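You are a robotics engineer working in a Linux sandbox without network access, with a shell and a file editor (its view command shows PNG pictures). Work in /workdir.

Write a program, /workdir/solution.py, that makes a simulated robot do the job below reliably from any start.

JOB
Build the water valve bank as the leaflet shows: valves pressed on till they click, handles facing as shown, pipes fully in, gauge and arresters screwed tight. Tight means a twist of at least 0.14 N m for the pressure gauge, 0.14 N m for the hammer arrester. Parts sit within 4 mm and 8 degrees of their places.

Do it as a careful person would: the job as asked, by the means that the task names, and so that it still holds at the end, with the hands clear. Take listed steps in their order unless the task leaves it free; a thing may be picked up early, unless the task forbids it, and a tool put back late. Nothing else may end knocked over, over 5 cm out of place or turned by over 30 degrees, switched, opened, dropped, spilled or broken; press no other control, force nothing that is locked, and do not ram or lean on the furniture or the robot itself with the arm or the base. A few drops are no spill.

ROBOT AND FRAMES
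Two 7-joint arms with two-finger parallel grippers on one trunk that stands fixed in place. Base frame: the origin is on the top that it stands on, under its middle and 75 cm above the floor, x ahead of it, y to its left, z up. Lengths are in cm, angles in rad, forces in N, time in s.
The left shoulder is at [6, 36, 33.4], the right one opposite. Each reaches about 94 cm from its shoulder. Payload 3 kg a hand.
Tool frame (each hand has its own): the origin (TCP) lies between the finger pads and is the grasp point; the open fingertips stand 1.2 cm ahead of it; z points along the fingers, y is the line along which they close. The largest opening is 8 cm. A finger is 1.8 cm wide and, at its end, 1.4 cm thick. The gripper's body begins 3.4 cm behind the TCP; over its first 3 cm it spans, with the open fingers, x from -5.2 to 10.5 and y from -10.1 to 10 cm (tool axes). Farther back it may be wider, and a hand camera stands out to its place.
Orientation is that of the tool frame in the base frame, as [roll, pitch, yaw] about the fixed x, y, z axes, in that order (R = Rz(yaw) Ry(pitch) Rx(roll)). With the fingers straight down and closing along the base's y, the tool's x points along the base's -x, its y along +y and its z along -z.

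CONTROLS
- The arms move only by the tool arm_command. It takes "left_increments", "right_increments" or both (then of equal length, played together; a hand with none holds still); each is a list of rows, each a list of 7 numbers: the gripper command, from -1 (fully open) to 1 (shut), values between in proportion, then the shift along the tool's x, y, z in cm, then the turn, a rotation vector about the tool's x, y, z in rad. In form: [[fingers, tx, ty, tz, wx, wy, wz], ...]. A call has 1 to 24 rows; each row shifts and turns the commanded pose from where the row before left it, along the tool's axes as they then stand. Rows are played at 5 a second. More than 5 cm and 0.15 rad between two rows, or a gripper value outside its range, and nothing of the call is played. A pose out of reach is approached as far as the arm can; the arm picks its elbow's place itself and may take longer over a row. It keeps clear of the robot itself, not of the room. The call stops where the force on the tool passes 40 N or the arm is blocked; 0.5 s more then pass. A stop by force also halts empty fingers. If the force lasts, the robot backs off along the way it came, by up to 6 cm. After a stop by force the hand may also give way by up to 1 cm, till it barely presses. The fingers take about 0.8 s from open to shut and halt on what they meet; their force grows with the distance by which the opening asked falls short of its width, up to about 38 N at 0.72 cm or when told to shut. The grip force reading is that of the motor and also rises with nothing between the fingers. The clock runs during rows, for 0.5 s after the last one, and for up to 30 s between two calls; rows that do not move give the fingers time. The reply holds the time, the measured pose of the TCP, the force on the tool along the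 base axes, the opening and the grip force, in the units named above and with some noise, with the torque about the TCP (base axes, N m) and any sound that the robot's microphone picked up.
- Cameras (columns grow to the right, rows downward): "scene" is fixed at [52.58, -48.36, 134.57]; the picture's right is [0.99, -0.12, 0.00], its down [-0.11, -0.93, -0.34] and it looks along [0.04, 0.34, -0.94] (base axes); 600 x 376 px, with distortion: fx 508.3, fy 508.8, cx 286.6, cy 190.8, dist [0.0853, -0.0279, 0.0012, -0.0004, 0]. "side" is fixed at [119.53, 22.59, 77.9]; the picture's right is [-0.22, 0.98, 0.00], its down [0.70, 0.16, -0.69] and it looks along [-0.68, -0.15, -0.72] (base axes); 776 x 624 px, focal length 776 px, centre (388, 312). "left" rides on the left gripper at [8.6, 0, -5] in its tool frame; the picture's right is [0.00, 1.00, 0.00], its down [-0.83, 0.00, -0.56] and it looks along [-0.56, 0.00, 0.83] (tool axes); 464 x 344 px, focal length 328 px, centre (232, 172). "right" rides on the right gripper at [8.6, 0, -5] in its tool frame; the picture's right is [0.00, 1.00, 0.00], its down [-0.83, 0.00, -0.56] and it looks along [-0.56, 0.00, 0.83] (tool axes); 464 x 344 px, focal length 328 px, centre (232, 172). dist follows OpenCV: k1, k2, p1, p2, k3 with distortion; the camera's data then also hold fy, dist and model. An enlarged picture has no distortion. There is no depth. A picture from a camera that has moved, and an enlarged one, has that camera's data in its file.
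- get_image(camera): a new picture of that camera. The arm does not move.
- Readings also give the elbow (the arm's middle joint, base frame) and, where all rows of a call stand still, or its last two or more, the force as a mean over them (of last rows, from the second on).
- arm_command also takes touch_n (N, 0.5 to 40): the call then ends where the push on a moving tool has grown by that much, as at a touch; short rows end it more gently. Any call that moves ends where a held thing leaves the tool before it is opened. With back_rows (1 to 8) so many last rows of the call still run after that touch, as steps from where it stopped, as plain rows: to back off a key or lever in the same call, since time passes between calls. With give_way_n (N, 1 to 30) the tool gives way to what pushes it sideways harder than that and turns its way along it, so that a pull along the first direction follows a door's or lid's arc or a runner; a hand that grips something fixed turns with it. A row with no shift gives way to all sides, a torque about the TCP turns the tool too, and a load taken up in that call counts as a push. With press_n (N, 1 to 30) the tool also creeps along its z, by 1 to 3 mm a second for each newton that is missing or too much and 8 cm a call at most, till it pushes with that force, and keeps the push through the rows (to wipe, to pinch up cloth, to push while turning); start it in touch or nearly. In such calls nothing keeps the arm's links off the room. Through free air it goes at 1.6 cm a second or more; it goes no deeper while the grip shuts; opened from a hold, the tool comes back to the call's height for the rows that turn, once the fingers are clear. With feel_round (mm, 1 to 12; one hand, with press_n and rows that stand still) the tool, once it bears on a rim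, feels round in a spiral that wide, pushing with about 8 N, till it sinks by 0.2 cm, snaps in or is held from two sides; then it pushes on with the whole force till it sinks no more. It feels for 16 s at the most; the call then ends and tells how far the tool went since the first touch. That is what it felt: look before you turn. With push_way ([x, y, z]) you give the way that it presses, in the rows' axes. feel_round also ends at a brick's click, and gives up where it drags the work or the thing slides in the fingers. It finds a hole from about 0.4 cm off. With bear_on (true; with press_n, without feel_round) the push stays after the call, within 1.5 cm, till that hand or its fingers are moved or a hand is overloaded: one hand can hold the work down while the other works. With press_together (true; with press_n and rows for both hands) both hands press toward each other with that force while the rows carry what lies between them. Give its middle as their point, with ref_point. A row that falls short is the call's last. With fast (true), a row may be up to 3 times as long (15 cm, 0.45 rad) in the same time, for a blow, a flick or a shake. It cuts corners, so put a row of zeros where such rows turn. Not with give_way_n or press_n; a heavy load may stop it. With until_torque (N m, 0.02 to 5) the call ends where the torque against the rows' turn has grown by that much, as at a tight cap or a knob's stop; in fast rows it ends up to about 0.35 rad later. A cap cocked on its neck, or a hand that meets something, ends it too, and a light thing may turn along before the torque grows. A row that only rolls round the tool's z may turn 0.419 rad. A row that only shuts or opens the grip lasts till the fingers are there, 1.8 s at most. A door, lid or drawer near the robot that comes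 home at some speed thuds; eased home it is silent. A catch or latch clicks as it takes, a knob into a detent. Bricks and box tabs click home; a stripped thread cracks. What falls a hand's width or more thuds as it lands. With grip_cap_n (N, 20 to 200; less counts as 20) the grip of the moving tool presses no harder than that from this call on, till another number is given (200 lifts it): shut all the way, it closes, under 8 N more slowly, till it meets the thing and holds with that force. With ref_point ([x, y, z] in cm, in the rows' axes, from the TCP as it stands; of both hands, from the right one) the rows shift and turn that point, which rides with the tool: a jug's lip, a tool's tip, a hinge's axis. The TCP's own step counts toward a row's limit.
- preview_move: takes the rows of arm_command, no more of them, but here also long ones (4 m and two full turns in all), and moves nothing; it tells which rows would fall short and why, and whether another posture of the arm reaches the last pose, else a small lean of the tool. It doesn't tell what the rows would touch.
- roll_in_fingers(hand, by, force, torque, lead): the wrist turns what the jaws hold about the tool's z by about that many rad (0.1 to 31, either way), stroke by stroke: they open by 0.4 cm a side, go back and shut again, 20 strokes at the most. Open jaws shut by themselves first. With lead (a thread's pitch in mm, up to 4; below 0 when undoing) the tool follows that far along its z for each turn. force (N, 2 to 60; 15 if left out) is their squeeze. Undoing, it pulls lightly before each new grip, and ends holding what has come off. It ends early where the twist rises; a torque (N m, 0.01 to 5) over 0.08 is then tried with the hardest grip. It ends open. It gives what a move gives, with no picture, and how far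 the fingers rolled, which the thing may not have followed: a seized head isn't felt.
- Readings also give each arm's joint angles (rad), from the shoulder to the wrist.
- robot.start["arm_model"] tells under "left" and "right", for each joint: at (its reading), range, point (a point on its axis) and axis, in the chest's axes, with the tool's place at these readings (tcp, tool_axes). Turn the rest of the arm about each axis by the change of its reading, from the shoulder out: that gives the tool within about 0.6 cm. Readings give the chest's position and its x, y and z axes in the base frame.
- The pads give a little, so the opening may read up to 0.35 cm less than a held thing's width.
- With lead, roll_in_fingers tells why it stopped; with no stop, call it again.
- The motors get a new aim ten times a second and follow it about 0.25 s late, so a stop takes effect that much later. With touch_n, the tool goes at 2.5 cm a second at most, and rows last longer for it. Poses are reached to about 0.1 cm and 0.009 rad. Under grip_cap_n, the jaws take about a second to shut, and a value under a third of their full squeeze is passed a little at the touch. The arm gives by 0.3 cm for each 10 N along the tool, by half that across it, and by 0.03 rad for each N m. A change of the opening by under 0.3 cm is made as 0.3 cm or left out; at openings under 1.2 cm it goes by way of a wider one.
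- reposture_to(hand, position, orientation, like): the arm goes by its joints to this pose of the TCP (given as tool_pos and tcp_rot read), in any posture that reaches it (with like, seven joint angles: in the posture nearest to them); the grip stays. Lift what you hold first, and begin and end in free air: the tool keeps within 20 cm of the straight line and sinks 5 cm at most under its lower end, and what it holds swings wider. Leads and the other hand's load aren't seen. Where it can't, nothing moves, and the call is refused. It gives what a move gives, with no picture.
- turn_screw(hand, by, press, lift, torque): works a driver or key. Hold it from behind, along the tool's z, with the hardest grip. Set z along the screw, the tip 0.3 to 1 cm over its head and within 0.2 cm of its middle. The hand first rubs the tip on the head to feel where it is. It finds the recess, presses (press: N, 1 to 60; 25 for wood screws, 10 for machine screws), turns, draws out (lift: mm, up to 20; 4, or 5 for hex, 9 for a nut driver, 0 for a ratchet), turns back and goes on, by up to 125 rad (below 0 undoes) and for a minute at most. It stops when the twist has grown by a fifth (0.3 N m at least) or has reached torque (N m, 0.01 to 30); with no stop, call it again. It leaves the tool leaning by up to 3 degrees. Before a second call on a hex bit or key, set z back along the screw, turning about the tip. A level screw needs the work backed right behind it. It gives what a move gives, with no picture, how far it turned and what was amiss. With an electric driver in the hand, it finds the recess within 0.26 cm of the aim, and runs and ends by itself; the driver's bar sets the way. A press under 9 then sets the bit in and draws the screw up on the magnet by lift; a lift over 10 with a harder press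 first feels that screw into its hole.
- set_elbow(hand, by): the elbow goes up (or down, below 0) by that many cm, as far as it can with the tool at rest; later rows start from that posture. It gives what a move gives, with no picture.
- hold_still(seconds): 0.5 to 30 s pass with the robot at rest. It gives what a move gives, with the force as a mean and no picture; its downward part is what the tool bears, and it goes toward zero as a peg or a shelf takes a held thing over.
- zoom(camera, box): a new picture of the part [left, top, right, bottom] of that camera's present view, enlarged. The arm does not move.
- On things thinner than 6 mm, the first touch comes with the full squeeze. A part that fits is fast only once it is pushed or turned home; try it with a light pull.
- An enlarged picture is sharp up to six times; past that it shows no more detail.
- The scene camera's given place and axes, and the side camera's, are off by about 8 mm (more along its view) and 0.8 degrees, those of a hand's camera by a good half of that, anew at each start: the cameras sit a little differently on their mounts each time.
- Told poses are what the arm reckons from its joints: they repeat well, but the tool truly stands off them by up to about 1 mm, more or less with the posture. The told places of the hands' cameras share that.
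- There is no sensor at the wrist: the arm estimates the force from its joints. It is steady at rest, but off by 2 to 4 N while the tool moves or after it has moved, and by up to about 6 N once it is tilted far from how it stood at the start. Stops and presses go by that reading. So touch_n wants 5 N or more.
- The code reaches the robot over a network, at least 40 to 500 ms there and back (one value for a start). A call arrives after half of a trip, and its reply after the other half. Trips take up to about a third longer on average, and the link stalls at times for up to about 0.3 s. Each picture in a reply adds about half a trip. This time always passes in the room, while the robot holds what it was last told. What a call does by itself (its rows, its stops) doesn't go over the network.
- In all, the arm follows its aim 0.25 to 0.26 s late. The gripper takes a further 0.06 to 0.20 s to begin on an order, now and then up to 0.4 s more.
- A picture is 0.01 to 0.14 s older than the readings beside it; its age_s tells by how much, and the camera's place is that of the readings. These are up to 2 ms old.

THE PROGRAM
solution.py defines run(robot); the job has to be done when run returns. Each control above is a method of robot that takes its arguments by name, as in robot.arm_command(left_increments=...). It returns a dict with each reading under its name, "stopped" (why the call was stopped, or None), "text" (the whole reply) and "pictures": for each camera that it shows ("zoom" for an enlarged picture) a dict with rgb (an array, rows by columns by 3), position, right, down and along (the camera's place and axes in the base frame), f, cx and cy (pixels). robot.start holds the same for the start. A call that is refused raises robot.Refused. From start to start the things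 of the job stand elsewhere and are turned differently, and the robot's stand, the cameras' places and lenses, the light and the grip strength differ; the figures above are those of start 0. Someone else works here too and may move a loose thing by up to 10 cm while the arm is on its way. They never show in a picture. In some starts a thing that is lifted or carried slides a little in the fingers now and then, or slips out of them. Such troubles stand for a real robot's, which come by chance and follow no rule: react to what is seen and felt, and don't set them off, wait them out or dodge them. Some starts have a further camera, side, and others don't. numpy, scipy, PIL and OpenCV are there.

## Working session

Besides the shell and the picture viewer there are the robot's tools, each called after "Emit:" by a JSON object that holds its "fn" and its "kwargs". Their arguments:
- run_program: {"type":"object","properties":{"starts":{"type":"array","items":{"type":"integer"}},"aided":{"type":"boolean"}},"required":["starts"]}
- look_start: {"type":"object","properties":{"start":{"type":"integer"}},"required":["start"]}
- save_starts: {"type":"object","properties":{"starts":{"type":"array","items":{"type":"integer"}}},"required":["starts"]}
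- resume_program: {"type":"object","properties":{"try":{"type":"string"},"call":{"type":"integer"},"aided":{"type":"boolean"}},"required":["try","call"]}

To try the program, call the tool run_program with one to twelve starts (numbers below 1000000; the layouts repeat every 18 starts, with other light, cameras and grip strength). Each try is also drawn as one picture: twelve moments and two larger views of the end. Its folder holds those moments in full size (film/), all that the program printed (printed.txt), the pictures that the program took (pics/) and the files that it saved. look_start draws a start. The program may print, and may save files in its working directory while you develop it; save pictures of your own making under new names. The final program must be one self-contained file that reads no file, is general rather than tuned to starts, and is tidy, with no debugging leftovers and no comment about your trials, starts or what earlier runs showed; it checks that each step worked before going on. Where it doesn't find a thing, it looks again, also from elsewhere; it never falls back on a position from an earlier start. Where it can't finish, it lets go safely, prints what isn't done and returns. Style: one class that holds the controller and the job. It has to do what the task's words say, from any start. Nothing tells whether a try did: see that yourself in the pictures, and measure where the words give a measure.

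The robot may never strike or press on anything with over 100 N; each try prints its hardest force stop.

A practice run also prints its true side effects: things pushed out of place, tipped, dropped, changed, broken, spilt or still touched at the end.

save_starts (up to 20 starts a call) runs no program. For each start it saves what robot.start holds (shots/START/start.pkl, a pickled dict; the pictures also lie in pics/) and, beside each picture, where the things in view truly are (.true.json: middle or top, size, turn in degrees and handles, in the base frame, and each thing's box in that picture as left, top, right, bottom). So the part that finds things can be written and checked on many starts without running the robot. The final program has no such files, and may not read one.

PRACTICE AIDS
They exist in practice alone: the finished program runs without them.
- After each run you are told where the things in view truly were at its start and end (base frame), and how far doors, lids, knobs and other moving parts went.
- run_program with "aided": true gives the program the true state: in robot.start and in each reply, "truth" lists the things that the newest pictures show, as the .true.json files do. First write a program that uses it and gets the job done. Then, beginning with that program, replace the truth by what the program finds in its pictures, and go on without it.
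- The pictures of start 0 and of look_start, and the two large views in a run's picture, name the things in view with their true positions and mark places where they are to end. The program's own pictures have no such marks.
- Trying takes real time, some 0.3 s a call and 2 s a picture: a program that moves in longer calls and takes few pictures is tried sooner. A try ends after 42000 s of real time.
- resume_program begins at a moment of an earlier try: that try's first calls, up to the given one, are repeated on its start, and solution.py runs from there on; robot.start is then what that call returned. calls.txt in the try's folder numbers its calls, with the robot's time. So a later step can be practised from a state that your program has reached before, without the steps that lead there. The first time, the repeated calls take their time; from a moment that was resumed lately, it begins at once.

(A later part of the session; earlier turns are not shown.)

View /workdir/tmp/a.png

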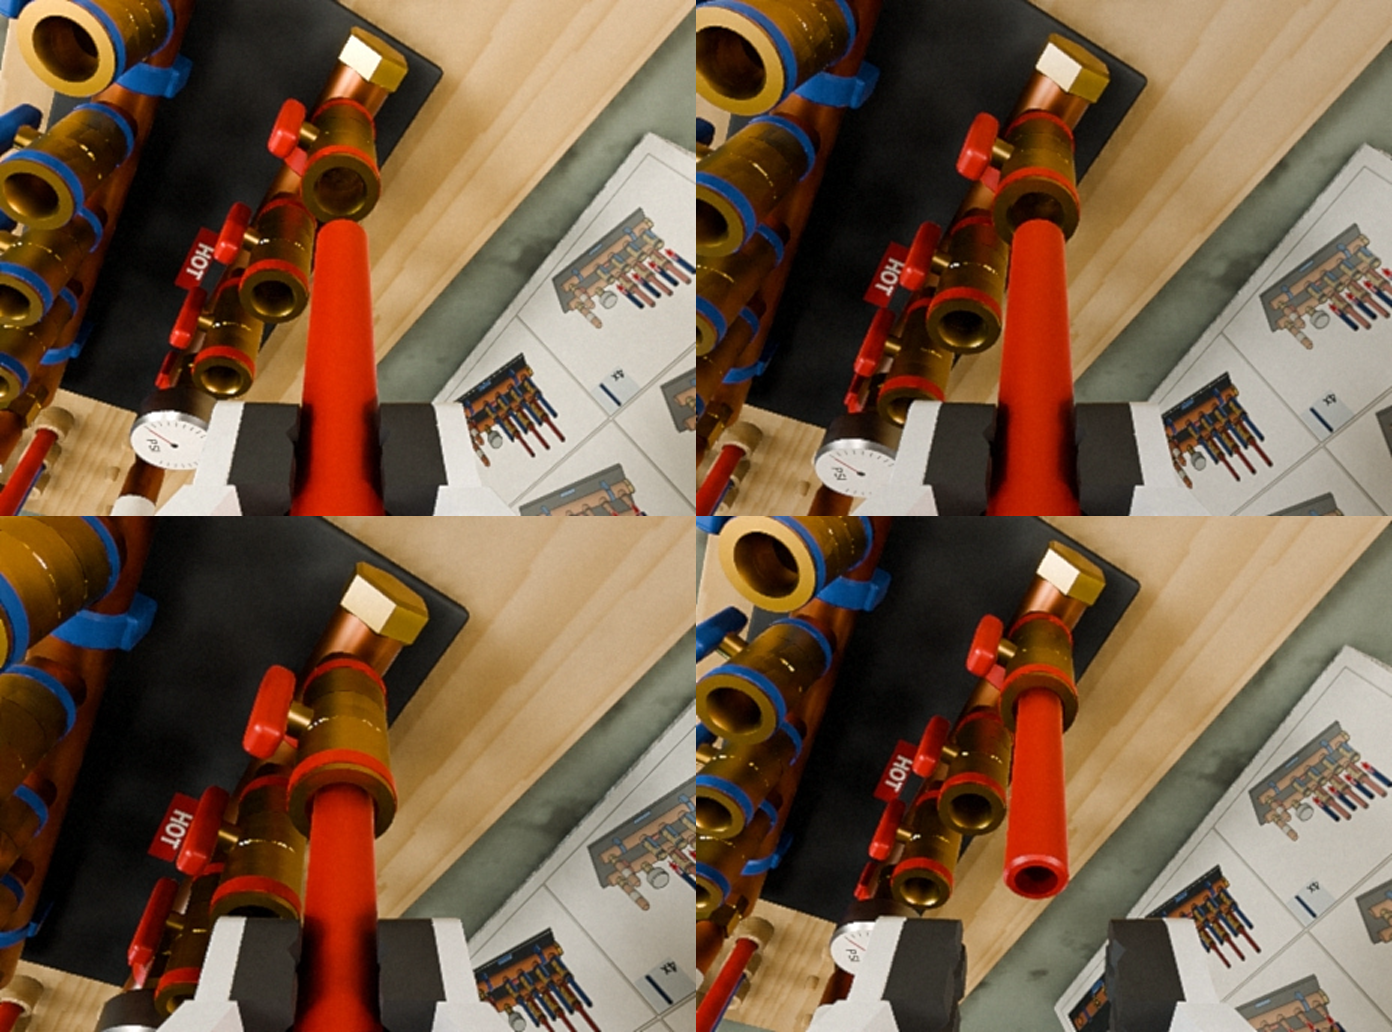

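```bash
cd /workdir && cat > solution.py <<'E'
import numpy as np
def run(robot):
    def show(tag):
        r=robot.get_image(camera='left')
        print(tag,r['left_tool_pos'],r['left_force'],r['left_wrist_torque'],r['left_width'],[(t['name'].split()[-1],t['centre'],t['yaw'],t['tilt']) for t in r['truth'] if np.linalg.norm(np.subtract(t['centre'][:2],(49.1,-3.9)))<1.2])
    def rows(row,n=1,**k):
        r=robot.arm_command(left_increments=[[1.0,*row]]*n,**k)
        if r['stopped']: print('  stop',r['stopped'][:80])
    show('start')
    rows([0,0,0,0,0,-0.05],3); show('twist -.15 light')
    rows([0,0,0,0,0,0.05],3); show('back')
    rows([0,0,0,0,0,0],6,press_n=25); rows([0,0,0,0,0,-0.05],3,press_n=25); show('twist -.15 pressed')
    rows([0,0,0,0,0,0.05],3,press_n=25); show('back pressed')
    rows([0,0,0,0,0,0],8,press_n=3)
    rows([0,0.15,0,0,0,0],3); show('side .45')
    rows([0,0,0,0,0,-0.05],3); show('twist side')
    rows([0,0,0,0,0,0.05],3); show('back side')
    rows([0,-0.15,0,0,0,0],3); show('centre')
    for k in range(6):
        rows([0,0,-0.15,0,0,0],2); show('pull')
E
```

```text
(no output)
```

Emit:
{"fn": "resume_program", "kwargs": {"try": "024_start199", "call": 780, "aided": true}}

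```text
start 199: the program crashed; ended at 1736 s after 1 calls; force stops 0; side effects: wm pipe4 is still touched; picture: runs/025_start199/film.png
truly, at the start (base frame, cm): blue pipe middle [73.0, 15.4, 5.9], turned 45.0 degrees; blue pipe middle [80.0, 22.5, 5.9], turned 45.0 degrees; blue pipe middle [72.7, 22.8, 5.9], turned 45.0 degrees; blue pipe middle [76.5, 19.0, 5.9], turned 45.0 degrees; red pipe middle [69.2, 19.2, 5.9], turned 45.0 degrees; red pipe middle [76.2, 26.3, 5.9], turned 45.0 degrees; red pipe middle [81.5, 27.7, 5.9], turned 45.0 degrees; blue valve middle [28.0, -26.1, 2.1], turned 33.0 degrees; blue valve middle [32.6, -6.0, 2.0], turned -39.0 degrees; blue valve middle [16.9, -3.1, 1.8], turned 101.0 degrees; blue valve middle [18.9, -17.2, 2.0], turned 2.0 degrees; red valve middle [23.4, -12.5, 2.0], turned -38.0 degrees; red valve middle [47.2, -16.4, 1.4], turned -40.0 degrees; red valve middle [24.9, -2.8, 2.0], turned -63.0 degrees; pressure gauge middle [78.3, 33.4, 3.3], turned -165.0 degrees; hammer arrester middle [64.5, 23.5, 5.8], turned 45.0 degrees
truly, at the end (base frame, cm): blue pipe middle [45.1, -7.5, 15.3], turned 3.0 degrees; blue pipe middle [80.1, 22.5, 5.9], turned 45.0 degrees; blue pipe middle [72.8, 22.8, 5.9], turned 45.0 degrees; blue pipe middle [49.0, -3.6, 15.2], turned -63.0 degrees; red pipe middle [42.4, 2.8, 15.2], turned -117.0 degrees; red pipe middle [38.5, -1.0, 15.2], turned -175.0 degrees; red pipe middle [46.2, 6.8, 15.2], turned 0.0 degrees; blue valve middle [57.2, 3.7, 9.5], turned 43.0 degrees; blue valve middle [45.6, -8.0, 9.5], turned -133.0 degrees; blue valve middle [53.3, -0.2, 9.5], turned -135.0 degrees; blue valve middle [49.3, -4.2, 9.5], turned 28.0 degrees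; red valve middle [42.9, 2.3, 9.5], turned 42.0 degrees; red valve middle [39.0, -1.5, 9.5], turned 45.0 degrees; red valve middle [46.8, 6.3, 9.5], turned 45.0 degrees; pressure gauge middle [51.7, 12.3, 8.9], turned 76.0 degrees; hammer arrester middle [63.8, 11.5, 11.4], turned 90.0 degrees
Traceback (most recent call last):
  File "solution.py", line 9, in run
    show('start')
    ~~~~^^^^^^^^^
  File "solution.py", line 5, in show
    print(tag,r['left_tool_pos'],r['left_force'],r['left_wrist_torque'],r['left_width'],[(t['name'].split()[-1],t['centre'],t['yaw'],t['tilt']) for t in r['truth'] if np.linalg.norm(np.subtract(t['centre'][:2],(49.1,-3.9)))<1.2])
              ~^^^^^^^^^^^^^^^^^
KeyError: 'left_tool_pos'
```

```bash
cd /workdir && ls && wc -l src/*.py && cat solution.py | head -120
```

```text
dev
ev.sh
mk.sh
pics
rs.sh
runs
shots
solution.py
src
src_bak_015
src_bak_021
start0
tmp
tr.sh
   16 src/00_head.py
  185 src/10_geometry.py
  169 src/20_models.py
  278 src/30_vision.py
  260 src/35_search.py
  132 src/40_arm.py
  203 src/50_control.py
  222 src/60_looking.py
  215 src/70_handling.py
  171 src/80_joining.py
 1851 total
import numpy as np
def run(robot):
    def show(tag):
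        r=robot.get_image(camera='left')
        print(tag,r['left_tool_pos'],r['left_force'],r['left_wrist_torque'],r['left_width'],[(t['name'].split()[-1],t['centre'],t['yaw'],t['tilt']) for t in r['truth'] if np.linalg.norm(np.subtract(t['centre'][:2],(49.1,-3.9)))<1.2])
    def rows(row,n=1,**k):
        r=robot.arm_command(left_increments=[[1.0,*row]]*n,**k)
        if r['stopped']: print('  stop',r['stopped'][:80])
    show('start')
    rows([0,0,0,0,0,-0.05],3); show('twist -.15 light')
    rows([0,0,0,0,0,0.05],3); show('back')
    rows([0,0,0,0,0,0],6,press_n=25); rows([0,0,0,0,0,-0.05],3,press_n=25); show('twist -.15 pressed')
    rows([0,0,0,0,0,0.05],3,press_n=25); show('back pressed')
    rows([0,0,0,0,0,0],8,press_n=3)
    rows([0,0.15,0,0,0,0],3); show('side .45')
    rows([0,0,0,0,0,-0.05],3); show('twist side')
    rows([0,0,0,0,0,0.05],3); show('back side')
    rows([0,-0.15,0,0,0,0],3); show('centre')
    for k in range(6):
        rows([0,0,-0.15,0,0,0],2); show('pull')
```

```bash
cd /workdir && cat src/00_head.py src/10_geometry.py src/20_models.py
```

```text
"""Builds the water valve bank with two arms, in the order of its leaflet.

Everything is found by matching shape models to the pictures. The hand cameras are calibrated on
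the manifold, lying parts are stood up by passing them from hand to hand, and every joint is
checked by feel and by sight before the next one is begun. Lengths are in cm, angles in rad.
"""
import itertools
import math
from collections import namedtuple
from types import SimpleNamespace

import cv2
import numpy as np
from scipy.spatial import ConvexHull
from scipy.spatial.transform import Rotation

# ---------------------------------------------------------------- poses

X, Y, Z = np.eye(3)


def unit(v):
    v = np.asarray(v, float)
    return v / max(np.linalg.norm(v), 1e-12)


def rot(vector):
    return cv2.Rodrigues(np.array(vector, float))[0]


def rotvec(matrix):
    return Rotation.from_matrix(matrix[..., :3, :3]).as_rotvec()


def frame(place=(0, 0, 0), axes=None):
    pose = np.eye(4)
    pose[:3, 3] = place
    if axes is not None:
        pose[:3, :3] = axes
    return pose


def turned(vector):
    return frame(axes=rot(vector))


def raised(pose, height):
    return frame(height * Z) @ pose


def backed(pose, distance):
    return pose @ frame(-distance * Z)


def inverse(pose):
    return frame(-pose[:3, 3] @ pose[:3, :3], pose[:3, :3].T)


def apply(pose, points):
    """The points carried by one pose, or by each of a stack of poses."""
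    shift = pose[:3, 3] if pose.ndim == 2 else pose[:, None, :3, 3]
    return np.asarray(points, float) @ np.swapaxes(pose[..., :3, :3], -1, -2) + shift


def nudged(pose, step):
    """The pose after a small shift and turn along its own axes."""
    return pose @ frame(step[:3], rot(step[3:]))


def axes_from(z, x):
    z = unit(z)
    x = unit(x - z * (z @ x))
    return np.column_stack([x, np.cross(z, x), z])


def heading(angle):
    return np.array([math.cos(angle), math.sin(angle), 0.0])


def angle_between(a, b):
    return math.acos(float(np.clip(unit(a) @ unit(b), -1, 1)))


def gap(a, b):
    """Distance and angle between two poses."""
    return np.linalg.norm(a[:3, 3] - b[:3, 3]), np.linalg.norm(rotvec(a[:3, :3].T @ b[:3, :3]))


def between(a, b, share):
    turn = rotvec(a[:3, :3].T @ b[:3, :3])
    return frame(a[:3, 3] + share * (b[:3, 3] - a[:3, 3]), a[:3, :3] @ rot(share * turn))


def around(count):
    return np.arange(count) * 2 * math.pi / count


# ---------------------------------------------------------------- shapes, made of convex solids

NOTHING, BLUE, RED, DARK, WHITE, BRASS, COPPER, STEEL, BEVEL, WOOD, PLAIN = range(11)
Solid = namedtuple("Solid", "tone corners normals offsets middle radius")
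Skin = namedtuple("Skin", "points normals tones")


def body(shape, pose=None, **more):
    return SimpleNamespace(shape=shape, pose=np.eye(4) if pose is None else pose, **more)


def without(things, *left_out):
    return [thing for thing in things if not any(thing is other for other in left_out)]


def solid(tone, points):
    hull = ConvexHull(points)
    planes = np.unique(hull.equations.round(5), axis=0)
    corners = np.asarray(points, float)[hull.vertices]
    middle = (corners.min(0) + corners.max(0)) / 2
    return Solid(tone, corners, planes[:, :3], -planes[:, 3], middle,
                 np.linalg.norm(corners - middle, axis=1).max())


def moved(shape, pose):
    return [solid(piece.tone, apply(pose, piece.corners)) for piece in shape]


def block(tone, xs, ys, zs, bevel=0.0):
    low, high = np.array([xs, ys, zs], float).T
    signs = np.array(list(itertools.product((-1, 1), repeat=3)))
    insets = bevel * np.array([[0, 1, 1], [1, 0, 1], [1, 1, 0], [.3, .3, 1], [.3, 1, .3], [1, .3, .3]])
    return solid(tone, np.vstack([(low + high) / 2 + signs * ((high - low) / 2 - i) for i in insets]))


def loft(*levels):
    """A plain solid through rectangles, each given as (z, xs, ys)."""
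    return solid(PLAIN, [(x, y, z) for z, xs, ys in levels for x in xs for y in ys])


def lathe(tone, profile, at=(0, 0, 0), axis=Z, sides=24, phase=0.0):
    """A convex solid of revolution; the profile lists (height, radius)."""
    angles = phase + around(sides)
    grow = 1.0 if sides == 6 else 2 / (1 + math.cos(math.pi / sides))
    points = np.vstack([np.column_stack([r * grow * np.cos(angles), r * grow * np.sin(angles),
                                         np.full(sides, h)]) for h, r in profile])
    return solid(tone, apply(frame(at, axes_from(axis, Y if abs(axis[0]) > 0.9 else X)), points))


def rod(tone, low, high, radius, **where):
    return lathe(tone, [(low, radius), (high, radius)], **where)


def capsule(radius, *centres):
    ways = [unit(way) for way in itertools.product((-1, 0, 1), repeat=3) if any(way)]
    return solid(PLAIN, [centre + radius * way for centre in centres for way in ways])


def corners_of(shape):
    return np.vstack([piece.corners for piece in shape])


def outside(piece, points):
    """How far at least each point is from the solid; negative inside it."""
    return (points @ piece.normals.T - piece.offsets).max(-1)


def skin(shape, spacing):
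    """Evenly spread points on the outer surface of a shape."""
    found = []
    for piece in shape:
        hull = ConvexHull(piece.corners)
        points, normals = [], []
        for triangle, plane in zip(piece.corners[hull.simplices], hull.equations):
            count = math.ceil(np.linalg.norm(triangle - np.roll(triangle, 1, 0), axis=1).max() / spacing)
            i, j = np.triu_indices(count + 1)
            points.append(np.column_stack([i, j - i, count - j]) @ triangle / count)
            normals.append(np.tile(plane[:3], (len(i), 1)))
        points, normals = np.vstack(points), np.vstack(normals)
        keep = np.unique(np.round(points / spacing + normals), axis=0, return_index=True)[1]
        for other in without(shape, piece):
            keep = keep[outside(other, points[keep] + 0.01 * normals[keep]) > 0]
        found.append((points[keep], normals[keep], np.full(len(keep), piece.tone)))
    return Skin(*map(np.concatenate, zip(*found)))


def distances(points, bodies, enough):
    """How far each point is from the bodies, as far as that is under `enough`."""
    flat, margin = np.reshape(points, (-1, 3)), max(enough, 0)
    least = np.full(len(flat), float(enough))
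    for thing in (thing for thing in bodies if thing.shape):
        local, corners = apply(inverse(thing.pose), flat), corners_of(thing.shape)
        rows = np.flatnonzero(((local > corners.min(0) - margin) & (local < corners.max(0) + margin)).all(1))
        local = local[rows]
        for piece in thing.shape if len(rows) else ():
            near = ((local - piece.middle) ** 2).sum(1) < (piece.radius + margin) ** 2
            least[rows[near]] = np.minimum(least[rows[near]], outside(piece, local[near]))
    return least.reshape(np.shape(points)[:-1])


def clearance(points, bodies, enough):
    return distances(points, bodies, enough).min()


# ---------------------------------------------------------------- the kit
# The manifold's frame: x along the bars toward the end studs, y from COLD to HOT, z up from the table.

BOARD_TOP, PLATE_TOP, SEAT_HEIGHT, PIPE_HEIGHT = 0.9, 2.17, 6.5, 10.2
BARS = {RED: 4.65, BLUE: -4.65}
PORTS = {RED: (-13.55, -8.03, -2.5), BLUE: (-13.55, -8.03, -2.5, 3.02)}
GAUGE_STUD, END_STUD = 5.25, 13.3
TIGHT = 0.14  # N m


def manifold_shape():
    shape = [block(DARK, (-17.25, 17.25), (-8.5, 8.5), (BOARD_TOP, PLATE_TOP), 0.2)]
    for tone, y in BARS.items():
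        bar = dict(at=(0, y, 4.25), axis=X)
        shape += [block(tone, (-2.55, 2.55), (y - 3.68, y - 2.2), (2.0, PLATE_TOP + 0.02)),
                  rod(COPPER, -15.8, 15.76, 1.38, **bar), rod(BRASS, -16.92, -15.8, 1.68, sides=6, **bar)]
        for x in (-10.79, 9.27):
            shape += [block(tone, (x - 0.72, x + 0.72), (y - 1.92, y + 1.92), (1.8, 4.53), 0.15),
                      rod(tone, x - 0.67, x + 0.67, 1.5, **bar)]
        for x in PORTS[tone]:
            shape += [rod(COPPER, 4.25, SEAT_HEIGHT, 1.14, at=(x, y, 0)),
                      lathe(COPPER, [(SEAT_HEIGHT, 0.74), (8.33, 0.74), (8.68, 0.6)], at=(x, y, 0))]
        for x in (END_STUD, GAUGE_STUD) if tone == RED else (END_STUD,):
            shape += [rod(BRASS, 5.1, SEAT_HEIGHT, 1.18, at=(x, y, 0), sides=6, phase=math.pi / 6),
                      rod(BRASS, SEAT_HEIGHT, 7.68, 0.54, at=(x, y, 0))]
    return shape


def rack_shape():
    pegs = [*itertools.product((-22.5, -29.25, -36.05), (-6.72, 1.32)), (-26.2, 9.05),
            (35.1, 4.8), (22.3, 3.45), (27.9, 3.45)]
    collars = [*itertools.product((22.5, 27.5, 32.5), (-8.25, -2.87)), (37.2, -5.6)]
    return ([rod(WOOD, BOARD_TOP, 2.55, 0.68, at=(x, y, 0), sides=12) for x, y in pegs]
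            + [rod(WOOD, BOARD_TOP, 2.9, 1.4, at=(x, y, 0), sides=12) for x, y in collars])


def valve_shape(tone):
    return [block(tone, (1.96, 2.77), (-0.49, 0.49), (1.23, 4.77), 0.22), rod(tone, 0.18, 0.7, 1.4),
            rod(tone, 5.3, 5.82, 1.4), rod(BRASS, 0, 6, 1.34), rod(STEEL, -0.01, 6.01, 0.9, sides=16),
            rod(BRASS, 1.2, 2.0, 0.43, at=3 * Z, axis=X, sides=12)]


def pipe_shape(tone):
    return [lathe(tone, [(0.01, 0.6), (0.15, 0.74), (9.85, 0.74), (9.99, 0.6)]), rod(DARK, 0, 10, 0.45, sides=16)]


def gauge_shape():
    return [rod(WHITE, 4.7, 4.88, 2.34, sides=32), rod(BRASS, 0, 1.4, 1.2), rod(DARK, -0.01, 1, 0.6, sides=12),
            rod(BRASS, 1.4, 2.53, 0.69, sides=12), rod(STEEL, 2.52, 2.6, 2.24, sides=32),
            lathe(BEVEL, [(2.53, 2.24), (2.85, 2.5)], sides=32), rod(STEEL, 2.85, 4.5, 2.5, sides=32),
            lathe(BEVEL, [(4.5, 2.5), (4.87, 2.34)], sides=32)]


def arrester_shape():
    return [rod(WHITE, 4.6, 7.1, 1.24), rod(BRASS, 0, 1.2, 1.17),
            lathe(COPPER, [(1.2, 0.92), (2.3, 1.18), (8.88, 1.18), (9.6, 0.9), (9.7, 0.4)])]


Rest = namedtuple("Rest", "pose headings key anchors usual")


def resting(shape, turns, headings, anchors, usual=False):
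    """How the shape, turned in that order, rests on the level z = 0.

    With it go the number of headings to try, and the solids whose tone gives it away in a picture.
    """
    pose = np.eye(4)
    for turn in turns:
        pose = turned(turn) @ pose
    return Rest(raised(pose, -apply(pose, corners_of(shape))[:, 2].min()), headings, shape[anchors[0]].tone,
                [shape[k].middle for k in anchors], usual)


def pattern(name, shape, rests, **more):
    """What it takes to find a shape in a picture."""
    size = np.ptp(corners_of(shape), axis=0).max()
    return SimpleNamespace(name=name, shape=shape, skin=skin(shape, max(0.45, size / 35)), rests=rests, **more)


QUARTER = math.pi / 2
MOUNT, PASS, SHIFT = range(3)
Grasp = namedtuple("Grasp", "pose width use cost")


def grasps(use, width, heights, spins, pitches=around(24), depths=(0, 0.35, 0.7), offset=0.0):
    """Tool poses in a part's frame: closing across its axis, pitched away from it, stopping short by a depth.

    They serve to MOUNT the part, to PASS it to the other hand, or just to SHIFT it to a better place.
    """
    return [Grasp(frame(height * Z + math.copysign(offset, math.cos(spin)) * heading(spin), rot((spin - QUARTER) * Z))
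                  @ backed(turned((math.pi + pitch) * Y), depth), width, use, 2 * use + depth + 0.3 * k)
            for (k, height), spin, pitch, depth in itertools.product(enumerate(heights), spins, pitches, depths)]


def passing(width, heights, spins, **more):
    """Grasps that leave the part's top to the other hand, with the camera on the far side."""
    return [grasp for grasp in grasps(PASS, width, heights, spins, around(24)[4:21], **more) if grasp.pose[2, 0] < 0.01]


def round_grasps(width, top, low, low_width):
    return (grasps(MOUNT, width, [top], around(24), [0], (0, 0.5)) + passing(low_width, [low], around(24))
            + grasps(SHIFT, width, [top], around(24), [-0.17, -0.1, 0.1, 0.17, *around(24)], (0, 0.5)))


def valve_grasps():
    beside = [QUARTER + half + sign * offset for half in (0, math.pi) for sign in (-1, 1) for offset in (0.1, 0.3, 0.62)]
    by_ends = [Grasp(frame(3 * Z, axes_from(heading(angle), heading(angle - QUARTER))) @ frame((aside, 0, -depth)),
                     6.0, SHIFT, 4 + depth + abs(aside))
               for angle in around(24) for aside in (-0.5, 0, 0.5) for depth in (0, 0.35, 0.7, 1.1, 1.4)]
    handle_in_view = [grasp._replace(cost=0.5 * (grasp.pose[0, 0] < 0))
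                      for grasp in grasps(MOUNT, 2.7, [5.4], beside, [0], [0])]
    return (handle_in_view + by_ends + grasps(SHIFT, 2.7, [5.0], beside, depths=[0])
            + grasps(SHIFT, 4.15, (3.0, 2.2, 1.4), [0, math.pi], depths=(0, 0.4, 0.8), offset=0.7)
            + passing(4.15, (2.0, 2.5, 3.0), [0, math.pi], depths=(0, 0.3, 0.6), offset=0.7)
            + passing(2.7, (2.0, 2.5, 3.0), beside))


# The hand may stand askew to a grasp by these turns, at a cost: shutting squares the part.
SKEWS = [(turned((roll, 0, yaw)), abs(roll) + 3 * abs(yaw)) for roll in (0, -0.15, 0.15, -0.3, 0.3) for yaw in (0, -0.2, 0.2)]


def part(name, shape, rests, holds, entry, threaded=False, handle=False):
    """A kind of part; `entry` is how high above its seat it stands when it only just meets its mate."""
    length = corners_of(shape)[:, 2].max()
    flips = [np.eye(4)] if threaded else [np.eye(4), frame(length * Z, rot(math.pi * X))]
    return pattern(name, shape, [resting(shape, *rest) for rest in rests], middle=length / 2 * Z,
                   core=np.linspace(0.15, 0.85, 6)[:, None] * length * Z, length=length, flips=flips,
                   girth=corners_of(shape)[:, 1].max(),
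                   grasps=holds, entry=entry, threaded=threaded, handle=handle)


COLOUR_NAMES = {RED: "red", BLUE: "blue"}
STANDING, LYING = ((), 1, [0], True), ([QUARTER * X], 48, [0])
VALVES = {tone: part(f"{colour} valve", valve_shape(tone), [((), 18, [0, 2], True), ([QUARTER * X, 0.3 * Y], 24, [0, 1], True)],
                     valve_grasps(), 2.18, handle=True) for tone, colour in COLOUR_NAMES.items()}
PIPES = {tone: part(f"{colour} pipe", pipe_shape(tone), [STANDING, LYING], round_grasps(1.5, 7.6, 4.0, 1.5), 2.3)
         for tone, colour in COLOUR_NAMES.items()}
GAUGE = part("gauge", gauge_shape(), [STANDING, ([math.pi * X], 1, [1]), ([1.08 * X], 24, [0]), ([QUARTER * X], 24, [0]),
                                      ([QUARTER * X], 24, [1])], round_grasps(5.0, 3.8, 0.7, 2.2), 1.18, threaded=True)
ARRESTER = part("arrester", arrester_shape(), [STANDING, LYING], round_grasps(2.4, 8.0, 4.2, 2.4), 1.18, threaded=True)
KINDS = [GAUGE, ARRESTER, *VALVES.values(), *PIPES.values()]

Seat = namedtuple("Seat", "name kind pose")


def leaflet_steps():
    """Every part's place on the manifold, in the leaflet's order. All handles point to the COLD side."""
    def seat(kind, where, x, tone, height=SEAT_HEIGHT):
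        return Seat(f"{kind.name} {where}", kind, frame((x, BARS[tone], height), rot(-QUARTER * Z)))

    steps = [seat(GAUGE, "on the HOT bar", GAUGE_STUD, RED), seat(ARRESTER, "on the HOT bar", END_STUD, RED),
             seat(ARRESTER, "on the COLD bar", END_STUD, BLUE)]
    for kinds, height in ((VALVES, SEAT_HEIGHT), (PIPES, PIPE_HEIGHT)):
        steps += [seat(kinds[tone], f"at port {k + 1}", x, tone, height)
                  for tone in (RED, BLUE) for k, x in enumerate(PORTS[tone])]
    return steps


STEPS = leaflet_steps()
BOARD = [block(WOOD, (-40, 40), (-11.5, 17.4), (0, BOARD_TOP))]
RACK = rack_shape()
MANIFOLD = pattern("manifold", manifold_shape(), [Rest(np.eye(4), 90, RED, [(0, 1.71, PLATE_TOP)], True)])
LEAFLET = [loft((0, (-21.5, 21.5), (0, 17)), (26, (-21.5, 21.5), (14.8, 17)), (28, (-20, 20), (16, 16.5)))]
BEHIND_BOARD = [loft((0, (-32, 24), (21.5, 45)), (28, (-32, 24), (35, 45)))]
TABLE = [block(PLAIN, (-60, 140), (-110, 110), (-5, 0))]


UNSEEN_TABLE = [block(PLAIN, (18, 110), (-45, 60), (0, 28))]
UNSEEN_PARTS = [block(PLAIN, (-45, 45), (-16, 20), (0, 11))]
```

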